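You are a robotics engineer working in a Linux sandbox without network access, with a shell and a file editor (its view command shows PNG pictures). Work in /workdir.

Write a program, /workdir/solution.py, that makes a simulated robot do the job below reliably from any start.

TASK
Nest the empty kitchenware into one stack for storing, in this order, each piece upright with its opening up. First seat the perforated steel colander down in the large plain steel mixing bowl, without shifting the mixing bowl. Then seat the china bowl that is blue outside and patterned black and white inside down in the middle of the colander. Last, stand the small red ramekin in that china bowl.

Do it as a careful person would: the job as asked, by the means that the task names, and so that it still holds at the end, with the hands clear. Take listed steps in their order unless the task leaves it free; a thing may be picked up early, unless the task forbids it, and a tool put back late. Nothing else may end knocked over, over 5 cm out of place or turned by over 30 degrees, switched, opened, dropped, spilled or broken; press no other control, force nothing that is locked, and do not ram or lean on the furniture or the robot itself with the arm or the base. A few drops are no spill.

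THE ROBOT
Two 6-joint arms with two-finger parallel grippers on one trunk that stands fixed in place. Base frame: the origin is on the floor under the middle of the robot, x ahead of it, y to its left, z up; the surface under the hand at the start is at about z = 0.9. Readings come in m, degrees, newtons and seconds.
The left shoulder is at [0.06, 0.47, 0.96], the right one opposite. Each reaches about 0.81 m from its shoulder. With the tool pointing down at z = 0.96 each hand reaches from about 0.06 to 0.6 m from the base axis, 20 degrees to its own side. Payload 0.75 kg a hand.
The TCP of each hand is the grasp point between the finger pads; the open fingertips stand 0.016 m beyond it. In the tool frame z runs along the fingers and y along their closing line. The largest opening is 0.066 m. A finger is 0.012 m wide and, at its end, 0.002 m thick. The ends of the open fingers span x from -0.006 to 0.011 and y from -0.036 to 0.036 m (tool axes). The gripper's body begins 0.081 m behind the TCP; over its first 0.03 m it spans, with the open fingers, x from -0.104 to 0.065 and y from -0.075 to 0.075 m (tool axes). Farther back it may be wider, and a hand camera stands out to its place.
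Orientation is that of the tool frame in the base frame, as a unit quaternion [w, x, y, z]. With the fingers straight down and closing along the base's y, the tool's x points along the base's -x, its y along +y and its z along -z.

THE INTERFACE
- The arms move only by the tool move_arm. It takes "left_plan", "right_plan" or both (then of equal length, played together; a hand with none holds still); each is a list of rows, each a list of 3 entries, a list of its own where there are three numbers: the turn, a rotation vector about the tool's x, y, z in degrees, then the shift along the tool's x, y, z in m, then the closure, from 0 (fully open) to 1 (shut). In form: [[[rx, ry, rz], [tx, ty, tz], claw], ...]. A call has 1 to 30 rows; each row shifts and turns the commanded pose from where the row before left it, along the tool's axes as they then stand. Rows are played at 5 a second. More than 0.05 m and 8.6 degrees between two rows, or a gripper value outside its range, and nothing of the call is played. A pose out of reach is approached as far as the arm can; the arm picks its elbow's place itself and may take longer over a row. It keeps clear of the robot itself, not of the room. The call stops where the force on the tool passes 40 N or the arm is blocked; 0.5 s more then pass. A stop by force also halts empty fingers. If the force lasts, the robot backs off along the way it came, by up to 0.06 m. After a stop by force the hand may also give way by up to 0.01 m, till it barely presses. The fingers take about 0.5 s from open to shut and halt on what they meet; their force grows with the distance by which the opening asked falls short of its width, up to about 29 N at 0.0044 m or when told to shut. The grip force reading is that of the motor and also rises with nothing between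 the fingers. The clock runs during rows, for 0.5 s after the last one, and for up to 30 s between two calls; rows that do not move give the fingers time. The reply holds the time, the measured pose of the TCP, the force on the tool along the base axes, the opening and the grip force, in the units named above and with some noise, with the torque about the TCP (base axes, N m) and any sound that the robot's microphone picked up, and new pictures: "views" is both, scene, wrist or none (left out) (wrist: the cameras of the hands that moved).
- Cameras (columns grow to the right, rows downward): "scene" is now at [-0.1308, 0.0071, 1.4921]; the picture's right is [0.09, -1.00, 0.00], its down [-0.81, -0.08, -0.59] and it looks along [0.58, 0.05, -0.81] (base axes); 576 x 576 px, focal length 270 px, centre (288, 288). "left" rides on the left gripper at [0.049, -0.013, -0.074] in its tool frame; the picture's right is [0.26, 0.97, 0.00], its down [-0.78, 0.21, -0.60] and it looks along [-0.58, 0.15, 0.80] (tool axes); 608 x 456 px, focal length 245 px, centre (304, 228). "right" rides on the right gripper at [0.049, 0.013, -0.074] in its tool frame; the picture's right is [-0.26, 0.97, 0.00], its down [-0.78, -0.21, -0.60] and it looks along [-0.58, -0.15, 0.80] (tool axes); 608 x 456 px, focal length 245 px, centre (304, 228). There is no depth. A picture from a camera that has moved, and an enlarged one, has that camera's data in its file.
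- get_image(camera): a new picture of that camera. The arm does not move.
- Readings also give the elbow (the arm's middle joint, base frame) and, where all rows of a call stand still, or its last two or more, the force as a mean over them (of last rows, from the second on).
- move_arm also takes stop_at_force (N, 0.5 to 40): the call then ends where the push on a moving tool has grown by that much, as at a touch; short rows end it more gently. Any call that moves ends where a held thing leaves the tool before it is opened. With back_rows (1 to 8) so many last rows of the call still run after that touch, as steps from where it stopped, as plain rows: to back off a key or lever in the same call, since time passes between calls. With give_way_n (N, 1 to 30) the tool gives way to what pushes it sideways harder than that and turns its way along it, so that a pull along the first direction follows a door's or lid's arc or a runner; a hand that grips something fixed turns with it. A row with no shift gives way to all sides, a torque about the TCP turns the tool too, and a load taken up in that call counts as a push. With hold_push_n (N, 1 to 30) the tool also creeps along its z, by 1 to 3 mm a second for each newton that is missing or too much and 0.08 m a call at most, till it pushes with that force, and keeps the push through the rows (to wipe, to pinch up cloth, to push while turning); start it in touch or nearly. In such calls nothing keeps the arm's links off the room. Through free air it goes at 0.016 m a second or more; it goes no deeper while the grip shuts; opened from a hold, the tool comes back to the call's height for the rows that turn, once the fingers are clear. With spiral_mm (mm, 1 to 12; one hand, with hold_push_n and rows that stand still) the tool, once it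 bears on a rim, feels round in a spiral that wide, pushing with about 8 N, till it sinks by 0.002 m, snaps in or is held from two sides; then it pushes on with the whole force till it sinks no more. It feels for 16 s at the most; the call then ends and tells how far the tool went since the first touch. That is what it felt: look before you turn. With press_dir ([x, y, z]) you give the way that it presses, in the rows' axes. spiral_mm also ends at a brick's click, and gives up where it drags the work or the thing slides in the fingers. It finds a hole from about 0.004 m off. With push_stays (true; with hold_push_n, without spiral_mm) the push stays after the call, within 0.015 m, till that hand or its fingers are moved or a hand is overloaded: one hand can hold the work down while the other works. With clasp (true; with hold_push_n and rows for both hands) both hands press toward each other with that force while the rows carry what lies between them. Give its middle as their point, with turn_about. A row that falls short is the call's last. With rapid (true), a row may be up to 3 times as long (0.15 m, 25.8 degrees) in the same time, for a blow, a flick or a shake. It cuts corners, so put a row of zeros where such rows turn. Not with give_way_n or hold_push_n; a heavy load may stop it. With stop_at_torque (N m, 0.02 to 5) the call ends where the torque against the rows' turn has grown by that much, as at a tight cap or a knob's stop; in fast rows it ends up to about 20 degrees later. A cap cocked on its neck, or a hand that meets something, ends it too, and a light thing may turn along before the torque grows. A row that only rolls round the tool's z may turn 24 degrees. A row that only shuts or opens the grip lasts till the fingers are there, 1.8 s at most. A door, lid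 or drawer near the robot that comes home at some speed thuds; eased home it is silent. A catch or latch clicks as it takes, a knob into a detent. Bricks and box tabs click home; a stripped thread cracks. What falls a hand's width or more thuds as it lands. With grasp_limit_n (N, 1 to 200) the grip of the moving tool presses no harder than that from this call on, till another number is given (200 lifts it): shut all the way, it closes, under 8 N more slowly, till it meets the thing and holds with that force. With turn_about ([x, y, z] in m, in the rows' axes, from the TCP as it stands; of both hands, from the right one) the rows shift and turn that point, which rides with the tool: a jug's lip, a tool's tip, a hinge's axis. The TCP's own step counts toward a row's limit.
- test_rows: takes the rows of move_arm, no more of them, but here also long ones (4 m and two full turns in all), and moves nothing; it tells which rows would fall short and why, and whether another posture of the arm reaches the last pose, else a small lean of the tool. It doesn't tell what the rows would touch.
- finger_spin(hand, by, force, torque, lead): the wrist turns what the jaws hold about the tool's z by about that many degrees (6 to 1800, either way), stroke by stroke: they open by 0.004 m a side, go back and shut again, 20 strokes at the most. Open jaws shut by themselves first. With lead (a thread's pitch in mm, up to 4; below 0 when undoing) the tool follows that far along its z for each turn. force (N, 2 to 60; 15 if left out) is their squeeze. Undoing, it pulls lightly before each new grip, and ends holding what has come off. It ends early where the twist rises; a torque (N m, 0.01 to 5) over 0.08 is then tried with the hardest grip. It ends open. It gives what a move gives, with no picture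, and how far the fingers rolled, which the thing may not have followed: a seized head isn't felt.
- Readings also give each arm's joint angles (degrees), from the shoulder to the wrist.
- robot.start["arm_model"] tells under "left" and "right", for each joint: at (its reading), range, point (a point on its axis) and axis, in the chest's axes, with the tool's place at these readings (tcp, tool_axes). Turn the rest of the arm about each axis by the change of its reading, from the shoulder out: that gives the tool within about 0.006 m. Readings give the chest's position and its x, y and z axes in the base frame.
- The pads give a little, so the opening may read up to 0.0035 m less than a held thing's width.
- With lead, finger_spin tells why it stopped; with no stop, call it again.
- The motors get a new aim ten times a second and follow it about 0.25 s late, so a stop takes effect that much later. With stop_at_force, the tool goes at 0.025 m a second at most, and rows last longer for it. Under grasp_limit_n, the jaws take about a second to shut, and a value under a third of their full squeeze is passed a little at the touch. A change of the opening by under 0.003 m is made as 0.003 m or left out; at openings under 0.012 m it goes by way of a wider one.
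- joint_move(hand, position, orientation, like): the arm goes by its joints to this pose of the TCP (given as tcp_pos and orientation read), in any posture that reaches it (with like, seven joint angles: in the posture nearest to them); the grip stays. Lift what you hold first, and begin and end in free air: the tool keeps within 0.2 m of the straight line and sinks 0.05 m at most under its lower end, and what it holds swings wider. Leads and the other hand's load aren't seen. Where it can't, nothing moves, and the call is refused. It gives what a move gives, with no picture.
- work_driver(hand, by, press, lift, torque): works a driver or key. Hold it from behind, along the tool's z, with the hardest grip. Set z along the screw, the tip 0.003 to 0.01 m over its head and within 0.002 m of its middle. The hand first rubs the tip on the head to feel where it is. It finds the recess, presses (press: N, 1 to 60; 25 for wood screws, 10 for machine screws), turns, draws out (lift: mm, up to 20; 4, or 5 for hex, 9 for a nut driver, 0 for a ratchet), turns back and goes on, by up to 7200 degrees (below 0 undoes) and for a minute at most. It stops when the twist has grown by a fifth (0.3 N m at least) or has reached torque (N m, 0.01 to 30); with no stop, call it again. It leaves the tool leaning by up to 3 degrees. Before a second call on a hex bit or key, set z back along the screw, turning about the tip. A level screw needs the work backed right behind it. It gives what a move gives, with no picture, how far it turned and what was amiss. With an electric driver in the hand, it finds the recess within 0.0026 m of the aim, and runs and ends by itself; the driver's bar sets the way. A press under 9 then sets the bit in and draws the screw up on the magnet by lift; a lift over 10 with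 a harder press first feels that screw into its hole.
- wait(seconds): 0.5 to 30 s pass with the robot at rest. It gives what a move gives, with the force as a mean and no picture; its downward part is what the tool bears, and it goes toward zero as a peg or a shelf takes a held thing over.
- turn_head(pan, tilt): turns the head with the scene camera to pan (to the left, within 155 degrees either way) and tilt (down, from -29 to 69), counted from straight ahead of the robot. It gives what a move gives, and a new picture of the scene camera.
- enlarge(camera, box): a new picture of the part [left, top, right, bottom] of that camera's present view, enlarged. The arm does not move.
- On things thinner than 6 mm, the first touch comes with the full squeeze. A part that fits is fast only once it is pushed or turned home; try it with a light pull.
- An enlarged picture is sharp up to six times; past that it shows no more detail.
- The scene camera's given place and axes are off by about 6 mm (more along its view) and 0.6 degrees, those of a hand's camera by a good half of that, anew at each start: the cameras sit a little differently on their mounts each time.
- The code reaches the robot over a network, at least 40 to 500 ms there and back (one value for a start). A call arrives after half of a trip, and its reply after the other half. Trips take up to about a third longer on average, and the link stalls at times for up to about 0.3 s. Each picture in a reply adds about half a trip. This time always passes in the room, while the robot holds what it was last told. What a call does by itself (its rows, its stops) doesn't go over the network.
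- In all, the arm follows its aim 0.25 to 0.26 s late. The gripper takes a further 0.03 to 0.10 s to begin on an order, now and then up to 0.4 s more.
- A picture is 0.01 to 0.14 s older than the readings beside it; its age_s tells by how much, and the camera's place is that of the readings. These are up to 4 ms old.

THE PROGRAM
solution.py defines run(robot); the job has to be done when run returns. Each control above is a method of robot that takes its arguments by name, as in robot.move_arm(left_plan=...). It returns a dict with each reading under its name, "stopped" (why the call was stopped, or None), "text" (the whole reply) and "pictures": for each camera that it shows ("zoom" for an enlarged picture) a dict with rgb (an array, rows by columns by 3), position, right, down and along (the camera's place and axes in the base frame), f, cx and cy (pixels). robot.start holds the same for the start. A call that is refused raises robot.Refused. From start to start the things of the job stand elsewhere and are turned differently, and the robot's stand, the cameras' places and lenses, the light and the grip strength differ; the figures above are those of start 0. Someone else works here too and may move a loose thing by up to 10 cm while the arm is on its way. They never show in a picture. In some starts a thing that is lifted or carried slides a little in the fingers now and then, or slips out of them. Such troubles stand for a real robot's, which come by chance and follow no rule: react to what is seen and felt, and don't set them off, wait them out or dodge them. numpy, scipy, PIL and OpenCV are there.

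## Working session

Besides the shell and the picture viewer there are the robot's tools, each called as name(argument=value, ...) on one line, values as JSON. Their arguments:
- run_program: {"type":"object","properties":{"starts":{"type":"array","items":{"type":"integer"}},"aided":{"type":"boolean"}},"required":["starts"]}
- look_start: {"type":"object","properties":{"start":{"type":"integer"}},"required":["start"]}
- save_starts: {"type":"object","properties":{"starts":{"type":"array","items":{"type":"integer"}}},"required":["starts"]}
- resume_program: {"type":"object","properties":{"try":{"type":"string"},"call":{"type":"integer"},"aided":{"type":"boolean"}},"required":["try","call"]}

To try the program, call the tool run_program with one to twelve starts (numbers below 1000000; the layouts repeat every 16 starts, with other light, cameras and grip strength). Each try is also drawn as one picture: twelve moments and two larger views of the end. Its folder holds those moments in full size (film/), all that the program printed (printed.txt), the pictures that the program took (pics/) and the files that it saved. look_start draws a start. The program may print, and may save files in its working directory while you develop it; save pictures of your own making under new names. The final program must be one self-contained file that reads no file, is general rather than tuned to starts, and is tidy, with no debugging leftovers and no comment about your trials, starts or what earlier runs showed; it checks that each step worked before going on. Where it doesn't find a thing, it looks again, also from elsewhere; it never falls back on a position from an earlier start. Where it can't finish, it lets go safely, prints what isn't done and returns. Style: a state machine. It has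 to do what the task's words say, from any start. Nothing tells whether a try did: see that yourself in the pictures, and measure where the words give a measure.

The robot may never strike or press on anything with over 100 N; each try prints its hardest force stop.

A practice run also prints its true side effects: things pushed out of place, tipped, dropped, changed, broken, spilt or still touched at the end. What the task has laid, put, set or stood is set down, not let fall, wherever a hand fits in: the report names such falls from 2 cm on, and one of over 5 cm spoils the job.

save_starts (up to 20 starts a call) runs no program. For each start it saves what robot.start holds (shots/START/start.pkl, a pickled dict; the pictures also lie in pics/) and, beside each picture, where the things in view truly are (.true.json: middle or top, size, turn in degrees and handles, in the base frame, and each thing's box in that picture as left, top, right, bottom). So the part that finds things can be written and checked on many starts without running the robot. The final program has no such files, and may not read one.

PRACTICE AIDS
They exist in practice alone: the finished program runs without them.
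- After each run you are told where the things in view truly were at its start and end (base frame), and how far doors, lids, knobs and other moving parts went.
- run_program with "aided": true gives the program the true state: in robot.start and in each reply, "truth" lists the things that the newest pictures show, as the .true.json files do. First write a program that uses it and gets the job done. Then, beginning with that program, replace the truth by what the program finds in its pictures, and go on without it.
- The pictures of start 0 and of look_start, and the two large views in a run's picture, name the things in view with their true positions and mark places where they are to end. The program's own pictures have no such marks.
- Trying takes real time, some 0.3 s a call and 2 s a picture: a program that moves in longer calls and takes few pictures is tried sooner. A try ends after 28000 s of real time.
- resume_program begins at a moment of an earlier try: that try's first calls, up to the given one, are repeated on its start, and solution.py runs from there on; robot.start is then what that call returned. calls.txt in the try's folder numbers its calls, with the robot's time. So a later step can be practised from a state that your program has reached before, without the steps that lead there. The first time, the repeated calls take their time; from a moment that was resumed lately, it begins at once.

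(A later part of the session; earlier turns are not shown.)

```bash
cd /workdir; cat runs/011_start39/dev.txt | head -150; cat runs/011_start39/printed.txt | head -50
```

```text
== survey mixing bowl t=0.0
   #1 r t=2.5 p=[ 302.  -473.6 1158.6] lag=[ 2.1 -3.6 -1.4] F=15 gap=66.1 over=-43 
   #3 fit mix s s=0.81 move=[-7.   5.4  7.2] axis=[0.2 0.2] err=[-10.2  10.2   7.7] true=[ 398. -125.  962.] tilt 0
      find_handles 176 0.12
   #4 fit mix s s=0.83 move=[-7.7  1.7  7.1] axis=[0.1 0.2] err=[-10.   10.1   7.6] true=[ 398. -125.  962.] tilt 0
== locate colander t=3.8
   #6 fit col s s=0.79 move=[ 5.5  0.1 -2.8] axis=[-0.1 -0. ] err=[ 0.6 10.1 -2.3] true=[460. 230. 962.] tilt 0
      find_handles 90 0.75
      plan_pinch left 120 [r 111 d 24 [ 12. -27.]] gap 0.046 cost 23.6
      plan_pinch right -119 [r 113 d 22 [47. -0.]] gap 0.046 cost 57.7
== sight_stack colander t=6.7
   #8 fit mix s s=0.83 move=[ 0. -0.  0.] axis=[0. 0.] err=[-0.2 10.2  0.5] true=[ 398. -125.  962.] tilt 0
   #9 r t=13.5 p=[ 247.4 -275.6 1290.2] lag=[-0.8 -3.6  2.7] F=21 gap=66.1 over=-27 
   #10 fit mix r s=0.81 move=[  8.1 -10.4  14.7] axis=[-1.7 -0.8] err=[ 9.8  0.7 15.2] true=[ 398. -125.  962.] tilt 0
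   #11 fit mix r s=0.77 move=[ 0.  -0.1  0.5] axis=[-1.3 -1.4] err=[ 9.4  1.2 15.6] true=[ 398. -125.  962.] tilt 0
== approach colander t=13.5
   #12 l t=17.1 p=[ 424.7  365.5 1079.9] lag=[1.4 0.3 3.9] F=8 gap=46.0 over=-50 
== close_in colander t=17.1
   #13 fit col l s=0.55 move=[-1.6 -7.2 -3.3] axis=[ 0.9 -0.2] err=[-5.6  1.7 -2.8] true=[460. 230. 962.] tilt 0
   #14 l t=20.2 p=[ 405.2  332.9 1006.7] lag=[ 3.   1.2 -8.8] F=19 gap=46.0 over=-92 
   #15 l t=21.8 p=[ 401.6  330.  1011.9] lag=[ 3.4  2.5 -9.5] F=19 gap=46.0 over=-96 
== grasp colander t=21.8
   #16 l t=23.8 p=[ 401.2  329.3 1012.6] lag=[ 3.   1.8 -8.8] F=11 gap=0.0 over=-96 
colander: it is not in the fingers
== recover colander t=23.8
   #17 l t=26.5 p=[ 401.   329.2 1012.7] lag=[ 2.8  1.7 -8.7] F=1 gap=22.0 over=-96 
   #18 l t=28.3 p=[ 403.   333.9 1025.2] lag=[-0.1 -0.1 -9.9] F=8 gap=22.0 over=-86 
   #19 l t=30.6 p=[ 403.   333.8 1025.4] lag=[-0.1 -0.2 -9.7] F=5 gap=33.8 over=-86 
   #20 l t=33.0 p=[ 413.5  350.2 1074.5] lag=[-1.8 -0.3 -1. ] F=20 gap=33.8 over=-56 
   #21 l t=34.8 p=[ 414.5  350.4 1119.3] lag=[-0.7  0.1 -0. ] F=23 gap=33.8 over=-24 
   #22 l t=37.3 p=[ 304.   467.7 1157.9] lag=[ 4.1 -2.3 -2.1] F=17 gap=33.8 over=-43 
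   #23 r t=40.0 p=[ 297.7 -469.7 1163.7] lag=[-2.2  0.3  3.7] F=8 gap=66.1 over=-43 
== locate colander t=40.0
   #25 fit col s s=0.81 move=[-39.9   8.6  26.5] axis=[-0.1 -0.1] err=[-140.9 -248.2   36.5] true=[499. 142. 962.] tilt 0
      find_handles 165 0.16
   #27 fit col s s=0.73 move=[ 4.6  2.4 -2.5] axis=[0. 0.] err=[ 0.5 10.4 -2. ] true=[499. 142. 962.] tilt 0
      find_handles 92 0.80
      plan_pinch left 124 [r 111 d 24 [ 12. -27.]] gap 0.046 cost 22.4
      plan_pinch right -150 [r 112 d 23 [26. 27.]] gap 0.046 cost 45.6
== sight_stack colander t=43.1
   #29 fit mix s s=0.83 move=[0. 0. 0.] axis=[0. 0.] err=[-0.2 10.2  0.5] true=[ 398. -125.  962.] tilt 0
   #30 r t=49.8 p=[ 243.9 -274.4 1289.6] lag=[-4.4 -2.4  2.1] F=22 gap=66.1 over=-27 
   #31 fit mix r s=0.82 move=[  7.9 -10.   14.6] axis=[-1.8 -1.1] err=[ 9.7  1.4 15.2] true=[ 398. -125.  962.] tilt 0
   #32 fit mix r s=0.80 move=[ 0.1 -0.1  0.2] axis=[-1.3 -1.4] err=[ 9.2  1.6 15.4] true=[ 398. -125.  962.] tilt 0
== approach colander t=49.8
   #33 l t=53.8 p=[ 454.2  277.9 1077.7] lag=[0.6 2.5 1.7] F=12 gap=46.0 over=-47 
== close_in colander t=53.8
   #34 fit col l s=0.45 FAIL move=[-1.5 -6.5 -4.3] axis=[1.4 0.3] err=[-5.8  2.8 -3.8] true=[499. 142. 962.] tilt 0
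colander: it is not where it was
== recover colander t=53.8
   #35 l t=56.6 p=[ 463.   292.5 1115.2] lag=[-0.8  0.  -1.5] F=28 gap=46.0 over=-20 
   #36 l t=58.0 p=[ 466.   294.4 1122. ] lag=[  2.2  -0.9 -10.4] F=6 gap=46.0 over=-17 
   #37 l t=60.6 p=[ 303.7  469.  1157.7] lag=[ 3.8 -1.  -2.3] F=17 gap=46.0 over=-43 
   #38 r t=63.3 p=[ 296.4 -470.8 1163.7] lag=[-3.5 -0.8  3.7] F=8 gap=66.1 over=-43 
== locate colander t=63.3
   #40 fit col s s=0.81 move=[-39.9   8.6  26.5] axis=[-0.1 -0.1] err=[-140.9 -248.2   36.5] true=[499. 142. 962.] tilt 0
      find_handles 165 0.16
   #42 fit col s s=0.74 move=[ 9.5  2.4 -2.4] axis=[ 0. -0.] err=[ 0.5 10.4 -1.9] true=[499. 142. 962.] tilt 0
      find_handles 92 0.79
      plan_pinch left 124 [r 111 d 24 [ 12. -27.]] gap 0.046 cost 22.4
      plan_pinch right -150 [r 112 d 23 [26. 27.]] gap 0.046 cost 45.7
== sight_stack colander t=66.5
   #44 fit mix s s=0.83 move=[0. 0. 0.] axis=[0. 0.] err=[-0.2 10.2  0.5] true=[ 398. -125.  962.] tilt 0
   #45 r t=73.0 p=[ 246.8 -275.9 1288.5] lag=[-1.4 -3.9  1. ] F=23 gap=66.1 over=-27 
   #46 fit mix r s=0.82 move=[  7.9 -10.4  14.7] axis=[-1.8 -1.1] err=[ 9.8  1.  15.3] true=[ 398. -125.  962.] tilt 0
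   #47 fit mix r s=0.81 move=[0.  0.1 0.4] axis=[-1.3 -1.4] err=[ 9.3  1.4 15.6] true=[ 398. -125.  962.] tilt 0
== approach colander t=73.0
   #48 l t=77.0 p=[ 454.3  276.2 1075.9] lag=[ 0.7  0.8 -0.1] F=13 gap=46.0 over=-47 
== close_in colander t=77.0
   #49 fit col l s=0.45 FAIL move=[-1.6 -6.7 -5.3] axis=[1.1 0.2] err=[-5.5  2.7 -4.8] true=[499. 142. 962.] tilt 0
colander: it is not where it was
== recover colander t=77.0
   #50 l t=79.9 p=[ 463.5  293.  1116.1] lag=[-0.4  0.5 -0.5] F=28 gap=46.0 over=-20 
   #51 l t=81.3 p=[ 464.7  293.7 1127.1] lag=[ 0.6  0.2 -3.5] F=23 gap=46.0 over=-15 
   #52 l t=83.9 p=[ 301.8  467.6 1156.2] lag=[ 1.9 -2.4 -3.8] F=17 gap=46.0 over=-43 
   #53 r t=86.6 p=[ 298.9 -470.2 1165.1] lag=[-1.  -0.2  5.1] F=8 gap=66.1 over=-43 
== locate colander t=86.6
   #55 fit col s s=0.81 move=[-39.9   8.6  26.5] axis=[-0.1 -0.1] err=[-141.  -248.2   36.5] true=[499. 142. 962.] tilt 0
      find_handles 165 0.16
   #57 fit col s s=0.72 move=[ 4.6  2.4 -2.6] axis=[0.  0.1] err=[ 0.6 10.4 -2.1] true=[499. 142. 962.] tilt 0
      find_handles 90 0.80
      plan_pinch left 124 [r 111 d 24 [ 12. -27.]] gap 0.046 cost 22.4
      plan_pinch right -150 [r 112 d 23 [26. 27.]] gap 0.046 cost 45.6
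== sight_stack colander t=89.8
   #59 fit mix s s=0.83 move=[-0. -0.  0.] axis=[0. 0.] err=[-0.2 10.2  0.5] true=[ 398. -125.  962.] tilt 0
   #60 r t=96.4 p=[ 246.8 -273.4 1288.7] lag=[-1.4 -1.4  1.2] F=22 gap=66.1 over=-27 
   #61 fit mix r s=0.82 move=[  7.9 -10.1  14.5] axis=[-1.7 -1.2] err=[ 9.6  1.3 15. ] true=[ 398. -125.  962.] tilt 0
   #62 fit mix r s=0.81 move=[-0.1 -0.2  0.6] axis=[-1.3 -1.4] err=[ 9.   1.4 15.5] true=[ 398. -125.  962.] tilt 0
== approach colander t=96.4
   #63 l t=100.4 p=[ 455.6  276.3 1076.8] lag=[2.  0.9 0.8] F=12 gap=46.0 over=-47 
== close_in colander t=100.4
   #64 fit col l s=0.45 FAIL move=[-1.5 -6.6 -4.6] axis=[1.3 0.3] err=[-5.7  2.7 -4.1] true=[499. 142. 962.] tilt 0
colander: it is not where it was
== recover colander t=100.4
   #65 l t=103.2 p=[ 464.2  292.6 1116.4] lag=[ 0.1  0.2 -0.2] F=29 gap=46.0 over=-19 
   #66 l t=104.6 p=[ 466.5  293.9 1127.6] lag=[ 1.1  0.3 -3.9] F=26 gap=46.0 over=-15 
   #67 l t=107.1 p=[ 304.   469.8 1159.8] lag=[ 4.1 -0.2 -0.2] F=18 gap=46.0 over=-43 
   #68 r t=109.8 p=[ 297.9 -470.1 1163. ] lag=[-2.  -0.1  3. ] F=8 gap=66.1 over=-43 
== locate colander t=109.8
   #70 fit col s s=0.82 move=[-39.9   8.6  26.5] axis=[-0.1 -0.1] err=[-141.  -248.2   36.5] true=[499. 142. 962.] tilt 0
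      find_handles 165 0.16
   #72 fit col s s=0.73 move=[ 9.5  2.4 -2.4] axis=[ 0. -0.] err=[ 0.4 10.4 -1.9] true=[499. 142. 962.] tilt 0
      find_handles 92 0.79
      plan_pinch left 124 [r 111 d 24 [ 12. -27.]] gap 0.046 cost 22.4
      plan_pinch right -150 [r 112 d 23 [26. 27.]] gap 0.046 cost 45.6
== sight_stack colander t=113.2
   #74 fit mix s s=0.83 move=[-0. -0.  0.] axis=[0. 0.] err=[-0.2 10.2  0.5] true=[ 398. -125.  962.] tilt 0
   #75 r t=119.8 p=[ 246.3 -273.8 1288. ] lag=[-1.9 -1.8  0.5] F=22 gap=66.1 over=-27 
   #76 fit mix r s=0.83 move=[  8.  -10.3  14.5] axis=[-1.9 -1.1] err=[ 9.9  1.1 15.1] true=[ 398. -125.  962.] tilt 0
   #77 fit mix r s=0.81 move=[-0.1 -0.4  0.6] axis=[-1.3 -1.4] err=[ 9.2  1.1 15.7] true=[ 398. -125.  962.] tilt 0
== approach colander t=119.8
   #78 l t=123.9 p=[ 456.7  277.7 1078.3] lag=[3.1 2.3 2.3] F=12 gap=46.0 over=-47 
== close_in colander t=123.9
   #79 fit col l s=0.46 FAIL move=[-1.6 -6.6 -5.8] axis=[1.2 0. ] err=[-5.6  3.  -5.3] true=[499. 142. 962.] tilt 0
colander: it is not where it was
== recover colander t=123.9
   #80 l t=126.8 p=[ 464.   293.5 1115.5] lag=[ 0.2  0.9 -1.1] F=28 gap=46.0 over=-20 
   #81 l t=128.1 p=[ 467.9  295.6 1126.5] lag=[ 1.7  0.4 -6.5] F=11 gap=46.0 over=-15 
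   #82 l t=130.7 p=[ 302.5  468.4 1159.6] lag=[ 2.6 -1.6 -0.4] F=17 gap=46.0 over=-43 
   #83 r t=133.4 p=[ 297.  -471.6 1163.5] lag=[-2.9 -1.6  3.5] F=8 gap=66.1 over=-43 
== locate colander t=133.4
   #85 fit col s s=0.81 move=[-39.9   8.6  26.5] axis=[-0.1 -0.1] err=[-141.  -248.2   36.5] true=[499. 142. 962.] tilt 0
      find_handles 165 0.17
   #87 fit col s s=0.73 move=[ 4.6  2.4 -2.5] axis=[0. 0.] err=[ 0.5 10.4 -2. ] true=[499. 142. 962.] tilt 0
      find_handles 92 0.81
      plan_pinch left 124 [r 111 d 24 [ 12. -27.]] gap 0.046 cost 22.4
      plan_pinch right -150 [r 112 d 23 [26. 27.]] gap 0.046 cost 45.6
== sight_stack colander t=136.6
   #89 fit mix s s=0.83 move=[0. 0. 0.] axis=[0. 0.] err=[-0.2 10.2  0.5] true=[ 398. -125.  962.] tilt 0
   #90 r t=143.2 p=[ 245.9 -274.3 1289.8] lag=[-2.3 -2.3  2.3] F=22 gap=66.1 over=-27 
   #91 fit mix r s=0.81 move=[  7.8 -10.1  14.6] axis=[-1.9 -1. ] err=[ 9.6  1.2 15.1] true=[ 398. -125.  962.] tilt 0
   #92 fit mix r s=0.80 move=[ 0.1 -0.3  0.5] axis=[-1.3 -1.4] err=[ 9.2  1.3 15.6] true=[ 398. -125.  962.] tilt 0
== approach colander t=143.2
   #93 l t=147.3 p=[ 456.2  277.6 1076.3] lag=[2.6 2.2 0.3] F=14 gap=46.0 over=-47 
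== close_in colander t=147.3
   #94 fit col l s=0.43 FAIL move=[-1.3 -6.6 -5.2] axis=[0.7 0.1] err=[-4.8  2.9 -4.7] true=[499. 142. 962.] tilt 0
colander: it is not where it was
== recover colander t=147.3
   #95 l t=150.2 p=[ 464.7  293.6 1117.2] lag=[0.9 1.  0.6] F=28 gap=46.0 over=-20 
   #96 l t=151.6 p=[ 468.9  295.6 1125.7] lag=[ 3.1  0.5 -5.3] F=3 gap=46.0 over=-17 
   #97 l t=154.2 p=[ 303.8  468.9 1158.4] lag=[ 3.9 -1.1 -1.6] F=17 gap=46.0 over=-43 
   #98 r t=156.9 p=[ 297.2 -468.5 1165.9] lag=[-2.7  1.5  5.9] F=8 gap=66.1 over=-43 
== locate colander t=156.9
   #100 fit col s s=0.81 move=[-39.9   8.6  26.5] axis=[-0.1 -0.1] err=[-141.  -248.1   36.5] true=[499. 142. 962.] tilt 0
      find_handles 166 0.16
   #102 fit col s s=0.73 move=[ 4.6  2.4 -2.5] axis=[0. 0.] err=[ 0.6 10.4 -2. ] true=[499. 142. 962.] tilt 0
      find_handles 92 0.80
      plan_pinch left 124 [r 111 d 24 [ 12. -27.]] gap 0.046 cost 22.4
      plan_pinch right -150 [r 112 d 23 [26. 27.]] gap 0.046 cost 45.6
== sight_stack colander t=160.0
colander: it is not in the fingers
colander: it is not where it was
colander: it is not where it was
colander: it is not where it was
colander: it is not where it was
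colander: it is not where it was
colander: it is not where it was
colander: it is not where it was
Not done: nesting the colander, the china bowl, the ramekin.
```

```bash
cd /workdir/dev; wc -l p*.py dev_tail.py; cat p1_base.py p2_vision.py
```

```text
  190 p1_base.py
  228 p2_vision.py
  181 p3_arm.py
  154 p4_plan.py
  474 p5_job.py
  102 dev_tail.py
 1329 total
"""Nest the colander, the china bowl and the ramekin in the steel mixing bowl.

Every piece is round, so it is found by fitting its rim to a picture, and it is
carried by a pinch on its rim.
"""
from collections import namedtuple
from contextlib import suppress
from copy import copy
from dataclasses import dataclass
from itertools import combinations, product

import cv2
import numpy as np
from scipy.spatial.transform import Rotation

UP = np.array([0.0, 0.0, 1.0])
COUNTER_Z = 0.9
WORK_AREA = ((0.17, 0.86), (-0.75, 0.66))       # x and y limits of the search
FULL_GAP = 0.066
TIP = 0.016                     # fingertips beyond the TCP

Rim = namedtuple('Rim', 'centre axis')      # middle of a piece's rim, and its up direction
Pose = namedtuple('Pose', 'p R')            # place, and axes as columns
Standing = namedtuple('Standing', 'ware rim')
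UNMOVED = Pose(np.zeros(3), np.eye(3))

# A round edge, depth under the rim. It shows from where the way to the eye has more than
# the given share of the direction (outward, upward).
Ring = namedtuple('Ring', 'radius depth outward upward share', defaults=(0.0, 0.0, 0.0, -1.0))


@dataclass(frozen=True)
class Ware:
    """A round vessel. Lengths in m, heights from its foot, angles in degrees."""
    name: str
    rings: tuple                # the edges that a camera sees
    wall: tuple                 # (radius, height) of the outside, from the foot to the rim
    hollow: tuple               # the same for the inside
    pinch_depth: float = 0.0    # of the fingertips under the rim
    pinch_lean: float = 0.0     # of the fingers from the piece's axis, with the wall
    thickness: float = 0.0      # of the wall
    release_gap: float = 0.0    # how far the fingers open inside the stack
    colour: str = ''            # of the outside, if it is not steel
    handle: tuple = ()          # (outward, sideways) along the wire of one of two handles

    @property
    def radius(self):
        return self.wall[-1][0]

    @property
    def height(self):
        return self.wall[-1][1]

    @property
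    def extent(self):
        return max([self.radius] + [np.hypot(*corner) for corner in self.handle])

    def radius_at(self, height):
        radii, heights = np.transpose(self.wall)
        return np.interp(height, heights, radii)

    def floor_at(self, radius):
        return np.interp(radius, *np.transpose(self.hollow))


MIXING_BOWL = Ware(
    'mixing bowl', rings=(Ring(0.1298), Ring(0.1215, 0.004, -0.45, 0.89, 0.4)),
    wall=((0.047, 0), (0.063, 0.01), (0.085, 0.03), (0.102, 0.055), (0.115, 0.085), (0.1225, 0.12), (0.13, 0.125)),
    hollow=((0.045, 0.002), (0.06, 0.0095), (0.083, 0.03), (0.1, 0.055), (0.113, 0.085), (0.121, 0.121), (0.128, 0.125)))
COLANDER = Ware(
    'colander', rings=(Ring(0.1203), Ring(0.1122, 0.004, -0.45, 0.89, 0.4)),
    wall=((0.06, 0), (0.056, 0.02), (0.082, 0.04), (0.096, 0.06), (0.107, 0.085), (0.113, 0.12), (0.12, 0.125)),
    hollow=((0.05, 0.023), (0.077, 0.04), (0.091, 0.06), (0.102, 0.085), (0.111, 0.121), (0.118, 0.125)),
    pinch_depth=0.026, pinch_lean=14, thickness=0.002, release_gap=0.034,
    handle=((0.12, -0.032), (0.142, -0.026), (0.147, -0.019), (0.147, 0.019), (0.142, 0.026), (0.12, 0.032)))
CHINA_BOWL = Ware(
    'china bowl', rings=(Ring(0.0925),),
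    wall=((0.04, 0), (0.045, 0.006), (0.064, 0.02), (0.079, 0.036), (0.089, 0.055), (0.094, 0.075)),
    hollow=((0.04, 0.0065), (0.058, 0.02), (0.074, 0.036), (0.085, 0.055), (0.091, 0.075)),
    pinch_depth=0.026, pinch_lean=16, thickness=0.004, release_gap=0.014, colour='blue')
RAMEKIN = Ware(
    'ramekin', rings=(Ring(0.043), Ring(0.0418, 0.046, 1.0, 0.0, 0.15)),
    wall=((0.04, 0), (0.043, 0.005), (0.045, 0.046)),
    hollow=((0.036, 0.005), (0.041, 0.046)),
    pinch_depth=0.018, pinch_lean=4, thickness=0.005, release_gap=0.018, colour='red')
ORDER = (MIXING_BOWL, COLANDER, CHINA_BOWL, RAMEKIN)


# ---------------------------------------------------------------- geometry

def unit(v):
    return v / np.maximum(np.linalg.norm(v, axis=-1, keepdims=True), 1e-12)


def dot(a, b):
    return np.sum(a * b, axis=-1)


def level_distance(a, b):
    return np.linalg.norm((a - b)[..., :2], axis=-1)


def turn(vector):
    return Rotation.from_rotvec(vector).as_matrix()


def turn_vector(matrix):
    return Rotation.from_matrix(matrix).as_rotvec()


def degrees_between(a, b):
    return np.degrees(np.arccos(np.clip(dot(a, b), -1, 1)))


def swing(a, b):
    """The least rotation that takes the direction a to b."""
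    return turn(unit(np.cross(a, b)) * np.radians(degrees_between(a, b)))


def wrapped(angle):
    return (angle + np.pi) % (2 * np.pi) - np.pi


def bearing(vector):
    return np.arctan2(vector[1], vector[0])


def heading(angle):
    return np.array([np.cos(angle), np.sin(angle), 0.0])


def round_angles(count):
    return np.arange(count) * 2 * np.pi / count


def plane_axes(axis):
    """Two directions across an axis; the base's x and y for an upright one."""
    first = unit(np.cross([0.0, 1.0, 1e-6], axis))
    return first, np.cross(axis, first)


def spokes(axis, angles):
    """Directions across one axis or many, at these angles round it."""
    first, second = plane_axes(axis)
    return np.cos(angles)[:, None] * first[..., None, :] + np.sin(angles)[:, None] * second[..., None, :]


def placed(pose, points):
    return pose.p + points @ pose.R.T


def chained(outer, inner):
    return Pose(placed(outer, inner.p), outer.R @ inner.R)


def inverse(pose):
    return Pose(-pose.R.T @ pose.p, pose.R.T)


def rim_of(frame):
    return Rim(frame.p, frame.R[:, 2])


def rim_frame(rim, outward):
    """The frame at the middle of a rim, with z along its axis and x toward the pinch."""
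    x = unit(outward - rim.axis * (outward @ rim.axis))
    return Pose(rim.centre, np.column_stack([x, np.cross(rim.axis, x), rim.axis]))


def foot_of(ware, rim):
    return rim.centre - ware.height * rim.axis


def rim_points(ware, rim):
    return rim.centre + ware.extent * spokes(rim.axis, round_angles(24))


def ware_points(ware):
    """Points all over the outside of a piece, in its rim frame."""
    heights = np.unique(np.r_[np.arange(0, ware.height, 0.005), np.array(ware.wall)[:, 1]])
    rings = ware.radius_at(heights)[:, None, None] * spokes(UP, round_angles(36))
    return (rings + (heights - ware.height)[:, None, None] * UP).reshape(-1, 3)


def handle_points(ware, angle):
    """Points along the wire of both handles in the rim frame, if one of them is at this angle from its x."""
    corners = np.array(ware.handle)
    wire = np.concatenate([np.linspace(a, b, 6, endpoint=False) for a, b in zip(corners, corners[1:])])[2:]
    wire = np.concatenate([wire, -wire])
    return wire[:, :1] * heading(angle) + wire[:, 1:] * heading(angle + np.pi / 2) - 0.005 * UP


# ---------------------------------------------------------------- pictures

def sample(image, pixels):
    """Values of an image at any array of pixel places; zero outside it."""
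    flat = np.clip(np.nan_to_num(pixels), -9, 9999).astype(np.float32).reshape(-1, 2)
    count = len(flat)
    flat = np.pad(flat, ((0, -count % 512), (0, 0))).reshape(-1, 512, 2)
    values = cv2.remap(image, flat, None, cv2.INTER_LINEAR).reshape((-1,) + image.shape[2:])
    return values[:count].reshape(pixels.shape[:-1] + image.shape[2:])


class View:
    """A picture with its camera, its thinned edges and the part of it that nothing known hides."""

    def __init__(self, picture):
        self.rgb = np.asarray(picture['rgb'], np.float32)
        self.eye = np.array(picture['position'], float)
        self.axes = np.array([picture[key] for key in ('right', 'down', 'along')], float)
        self.focal = float(picture['f'])
        self.middle = np.array([picture['cx'], picture['cy']], float) - 0.5
        self.free = np.ones(self.rgb.shape[:2], np.float32)
        self.fields = {}

    def move(self, motion):
        self.eye, self.axes = placed(motion, self.eye), self.axes @ motion.R.T

    def depth(self, points):
        return np.maximum((points - self.eye) @ self.axes[2], 1e-3)

    def pixel(self, points):
        return (points - self.eye) @ self.axes[:2].T * (self.focal / self.depth(points))[..., None] + self.middle

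    def frames(self, points):
        """Whether all these points lie within the picture."""
        pixels = self.pixel(points)
        return bool(np.all((pixels > 0) & (pixels < self.free.shape[::-1])))

    def at_height(self, point, z):
        """Where the line of sight through a point meets a height."""
        return self.eye + (point - self.eye) * (z - self.eye[2]) / (point[2] - self.eye[2])

    def cover(self, points, margin):
        """The part of the picture behind the convex body with these corners, and margin (m) round it."""
        covered = np.zeros_like(self.free)
        points = points[self.depth(points) > 0.004]
        if len(points) > 2:
            hull = cv2.convexHull(np.clip(self.pixel(points), -9999, 9999).astype(np.int32))
            cv2.fillConvexPoly(covered, hull, 1)
            cv2.polylines(covered, [hull], True, 1, 1 + int(2 * margin * self.focal / self.depth(points).max()))
        return covered

    def hide(self, covered):
        self.free, self.fields = self.free * (1 - covered), {}

    def past(self, ware, rim):
        """This view without what a piece hides."""
        view = copy(self)
        view.hide(self.cover(placed(rim_frame(rim, self.eye - rim.centre), ware_points(ware)), 0.002))
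        return view

    def into(self, ware, rim):
        """This view without the near wall of a piece, for a look at what is in it."""
        frame, points = rim_frame(rim, self.eye - rim.centre), ware_points(ware)
        opening = rim.centre + (ware.radius - 0.005) * spokes(rim.axis, round_angles(72))
        view = copy(self)
        view.hide(self.cover(placed(frame, points[points[:, 0] > 0]), 0.002) * (1 - self.cover(opening, 0)))
        return view

    def edges(self, blur):
        """Thin edges, as their strength times the cosine and sine of twice their normal's angle."""
        if not self.fields:
            image = cv2.GaussianBlur(np.log(self.rgb + 14), (0, 0), 1.0)
            gx = cv2.Sobel(image, cv2.CV_32F, 1, 0, scale=1 / 8)
            gy = cv2.Sobel(image, cv2.CV_32F, 0, 1, scale=1 / 8)
            field = cv2.GaussianBlur(np.dstack([dot(gx, gx) - dot(gy, gy), 2 * dot(gx, gy)]), (0, 0), 0.8)
            power = np.linalg.norm(field, axis=-1)
            angle = np.arctan2(field[..., 1], field[..., 0]) / 2
            step = np.dstack([np.cos(angle), np.sin(angle)])
            grid = np.dstack(np.meshgrid(np.arange(power.shape[1]), np.arange(power.shape[0])))
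            crest = (power >= sample(power, grid + step)) & (power > sample(power, grid - step))
            floor = max(0.045 ** 2, 6 * np.median(power))
            self.fields[0] = (field * (crest * self.free / (power + floor))[..., None]).astype(np.float32)
        if blur not in self.fields:
            self.fields[blur] = cv2.GaussianBlur(self.fields[0], (0, 0), blur) * float(blur * np.sqrt(2 * np.pi))
        return self.fields[blur]

    def share_of(self, colour, points):
        """For each row of points, the share of those in free view that have this colour."""
        pixels = self.pixel(points)
        red, green, blue = np.moveaxis(sample(self.rgb, pixels) + 3, -1, 0)
        if colour == 'blue':
            hit = (blue > 1.5 * red) & (blue > 1.15 * green)
        elif colour == 'red':
            hit = (red > 2.3 * green) & (red > 2.0 * blue)
        else:
            hit = (blue > 0.6 * red) & (blue < 1.3 * red) & (green > 25)
        seen = sample(self.free, pixels) > 0.5
        return (hit & seen).sum(-1) / np.maximum(seen.sum(-1), 0.3 * seen.shape[-1])


class Outline:
    """Rows of points with the direction of an edge through each, as a view would show them."""

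    def __init__(self, view, points, tangents):
        self.view, self.points = view, points
        self.normals = unit(np.cross(tangents, points - view.eye))
        across = self.normals @ view.axes[:2].T
        self.metres = np.linalg.norm(across, axis=-1) * view.depth(points) / view.focal
        self.across = unit(across)
        self.pixels = view.pixel(points)
        self.seen = sample(view.free, self.pixels) > 0.5

    @classmethod
    def of_rims(cls, view, ware, centres, axes, count):
        """The rim edges of a piece, one row for each pose."""
        radial = np.tile(spokes(axes, round_angles(count)), (1, len(ware.rings), 1))
        radius, depth, outward, upward, share = np.repeat(np.array(ware.rings), count, 0).T[..., None]
        axes = axes[:, None]
        points = centres[:, None] + radius * radial - depth * axes
        outline = cls(view, points, np.cross(axes, radial))
        outline.seen &= dot(outward * radial + upward * axes, unit(view.eye - points)) > share[:, 0]
        return outline

    def response(self, blur, offsets):
        """How much edge of the right direction lies so many pixels beside each point."""
        field = sample(self.view.edges(blur), self.pixels[:, :, None] + offsets[:, None] * self.across[:, :, None])
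        x, y = self.across[..., :1], self.across[..., 1:]
        return np.clip(field[..., 0] * (x * x - y * y) + field[..., 1] * 2 * x * y, 0, None) * self.seen[..., None]

    def hits(self, blur):
        """For each row, how many of its points lie on edges."""
        return np.minimum(self.response(blur, np.zeros(1))[..., 0] / 0.8, 1).sum(1)


def support(outlines, blur, least=0.3):
    """For each row of the outlines, the share of it in view that lies on edges; least is the share due in view."""
    seen = np.concatenate([outline.seen for outline in outlines], 1)
    return sum(outline.hits(blur) for outline in outlines) / np.maximum(seen.sum(1), least * seen.shape[1])


def fit_rim(views, ware, guess, shift, tilt, least=0.3, pivot=None, strict=False):
    """The pose that lays a piece's rim best on the edges of these views, or None if it doesn't show.

    shift (m; one figure, or one for each axis) and tilt (degrees, about the pivot) tell how far off
    the guess may be. A strict fit asks for more of the rim: it is to tell whether the piece is there.
    """
    pivot = guess.centre if pivot is None else pivot
    spread = np.r_[np.broadcast_to(shift, 3), np.radians([tilt, tilt])]
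    first, second = plane_axes(guess.axis)
    state = np.random.default_rng(0).normal(size=(150, 5)) * spread
    state[0] = 0
    offsets = np.arange(-3.0, 4.0)

    def poses():
        lean = state[:, 3:4] * first + state[:, 4:] * second
        return guess.centre + state[:, :3] + np.outer(lean @ (pivot - guess.centre), guess.axis), unit(guess.axis + lean)

    for blur, rounds, count, keep in ((6, 3, 48, 0.7), (3, 4, 48, 0.4), (1.6, 5, 96, 0.3), (1.0, 5, 180, 0)):
        for _ in range(rounds):
            centres, axes = poses()
            stiffness, force = np.diag(spread ** -2), -(state / spread ** 2)[..., None]
            for view in views:
                outline = Outline.of_rims(view, ware, centres, axes, count)
                pull = outline.response(blur, offsets * blur) ** 2 * np.exp(-offsets ** 2 / 6)
                total = pull.sum(-1) + 1e-9
                miss = pull @ offsets / total * blur * outline.metres
                weight = np.minimum(total, 1) / (blur * outline.metres + 1e-6) ** 2 * 24 / count
                lever = outline.points - (pivot + state[:, None, :3])
                rise = dot(outline.normals, axes[:, None])
                slopes = np.dstack([outline.normals, -rise * (lever @ first), -rise * (lever @ second)])
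                weighted = (slopes * weight[..., None]).transpose(0, 2, 1)
                stiffness, force = stiffness + weighted @ slopes, force + weighted @ miss[..., None]
            state = state + np.linalg.solve(stiffness, force)[..., 0]
        scores = support([Outline.of_rims(view, ware, *poses(), count) for view in views], max(blur * 0.7, 1.2), least)
        order = np.argsort(0.004 * np.sum((state / spread) ** 2, 1) - scores)[:max(1, int(keep * len(state)))]
        state = state[order]
    centres, axes = poses()
    return judged(ware, Rim(centres[0], axes[0]), scores[order[0]], strict)


def judged(ware, rim, score, strict):
    """The rim, if enough of it lies on edges; a steel one is partly lost in what it mirrors."""
    enough = (0.5 if ware.colour else 0.33) + 0.13 * strict
    return rim if score > enough else None


def colour_match(view, ware, centres, axis=UP):
    """How well places in a view show a piece's coloured wall (facing the camera) and its white inside."""
    toward = unit(np.cross(axis, np.cross(view.eye - centres, axis)))[:, None]
    angles = np.linspace(-1.1, 1.1, 9)[:, None]
    near = np.cos(angles) * toward + np.sin(angles) * np.cross(axis, toward)
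    outside = [centres[:, None] + ware.radius_at(ware.height - depth) * near - depth * axis for depth in (0.012, 0.022)]
    inside = [centres[:, None] - part * ware.radius * near for part in (0.6, 0.8)]
    return view.share_of(ware.colour, np.concatenate(outside, 1)) * view.share_of('white', np.concatenate(inside, 1))


def likely_places(view, ware, z, area, count):
    """The places in an area where a view is most like an upright piece with its rim at the height z."""
    step = 0.005
    xs, ys = (np.arange(low, high, step) for low, high in area)
    centres = np.stack(np.meshgrid(xs, ys, [z], indexing='ij'), -1).reshape(-1, 3)
    blur = float(np.clip(np.round(0.003 * view.focal / np.median(view.depth(centres)), 1), 1.2, 6))
    score = np.concatenate([support([Outline.of_rims(view, ware, part, UP[None], 40)], blur)
                            for part in np.array_split(centres, 1 + len(centres) // 4000)])
    if ware.colour:
        score = score * (0.3 + colour_match(view, ware, centres))
    places = []
    for _ in range(count):
        places.append(centres[score.argmax()])
        score[level_distance(centres, places[-1]) < 0.6 * ware.radius] = -1
    return places


def looks_like_steel(view, ware, rim):
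    """Steel mirrors the room, so it is not much brighter inside than the picture as a whole."""
    inside = np.concatenate([rim.centre + part * ware.radius * spokes(rim.axis, round_angles(24)) for part in (0.3, 0.5, 0.7)])
    return np.median(sample(view.rgb, view.pixel(inside))) < 2.4 * np.median(view.rgb)


def find_handles(view, ware, rim):
    """The bearing of a piece's pair of handles, and how well they show there."""
    angles = np.radians(np.arange(0.0, 180.0, 1.5))
    wires = placed(rim_frame(rim, heading(0)), np.array([handle_points(ware, angle) for angle in angles]))
    runs = np.gradient(wires.reshape(len(angles), 2, -1, 3), axis=2).reshape(wires.shape)
    score = support([Outline(view, wires, unit(runs))], 3.0)
    return angles[score.argmax()], score.max() - np.median(score)
```

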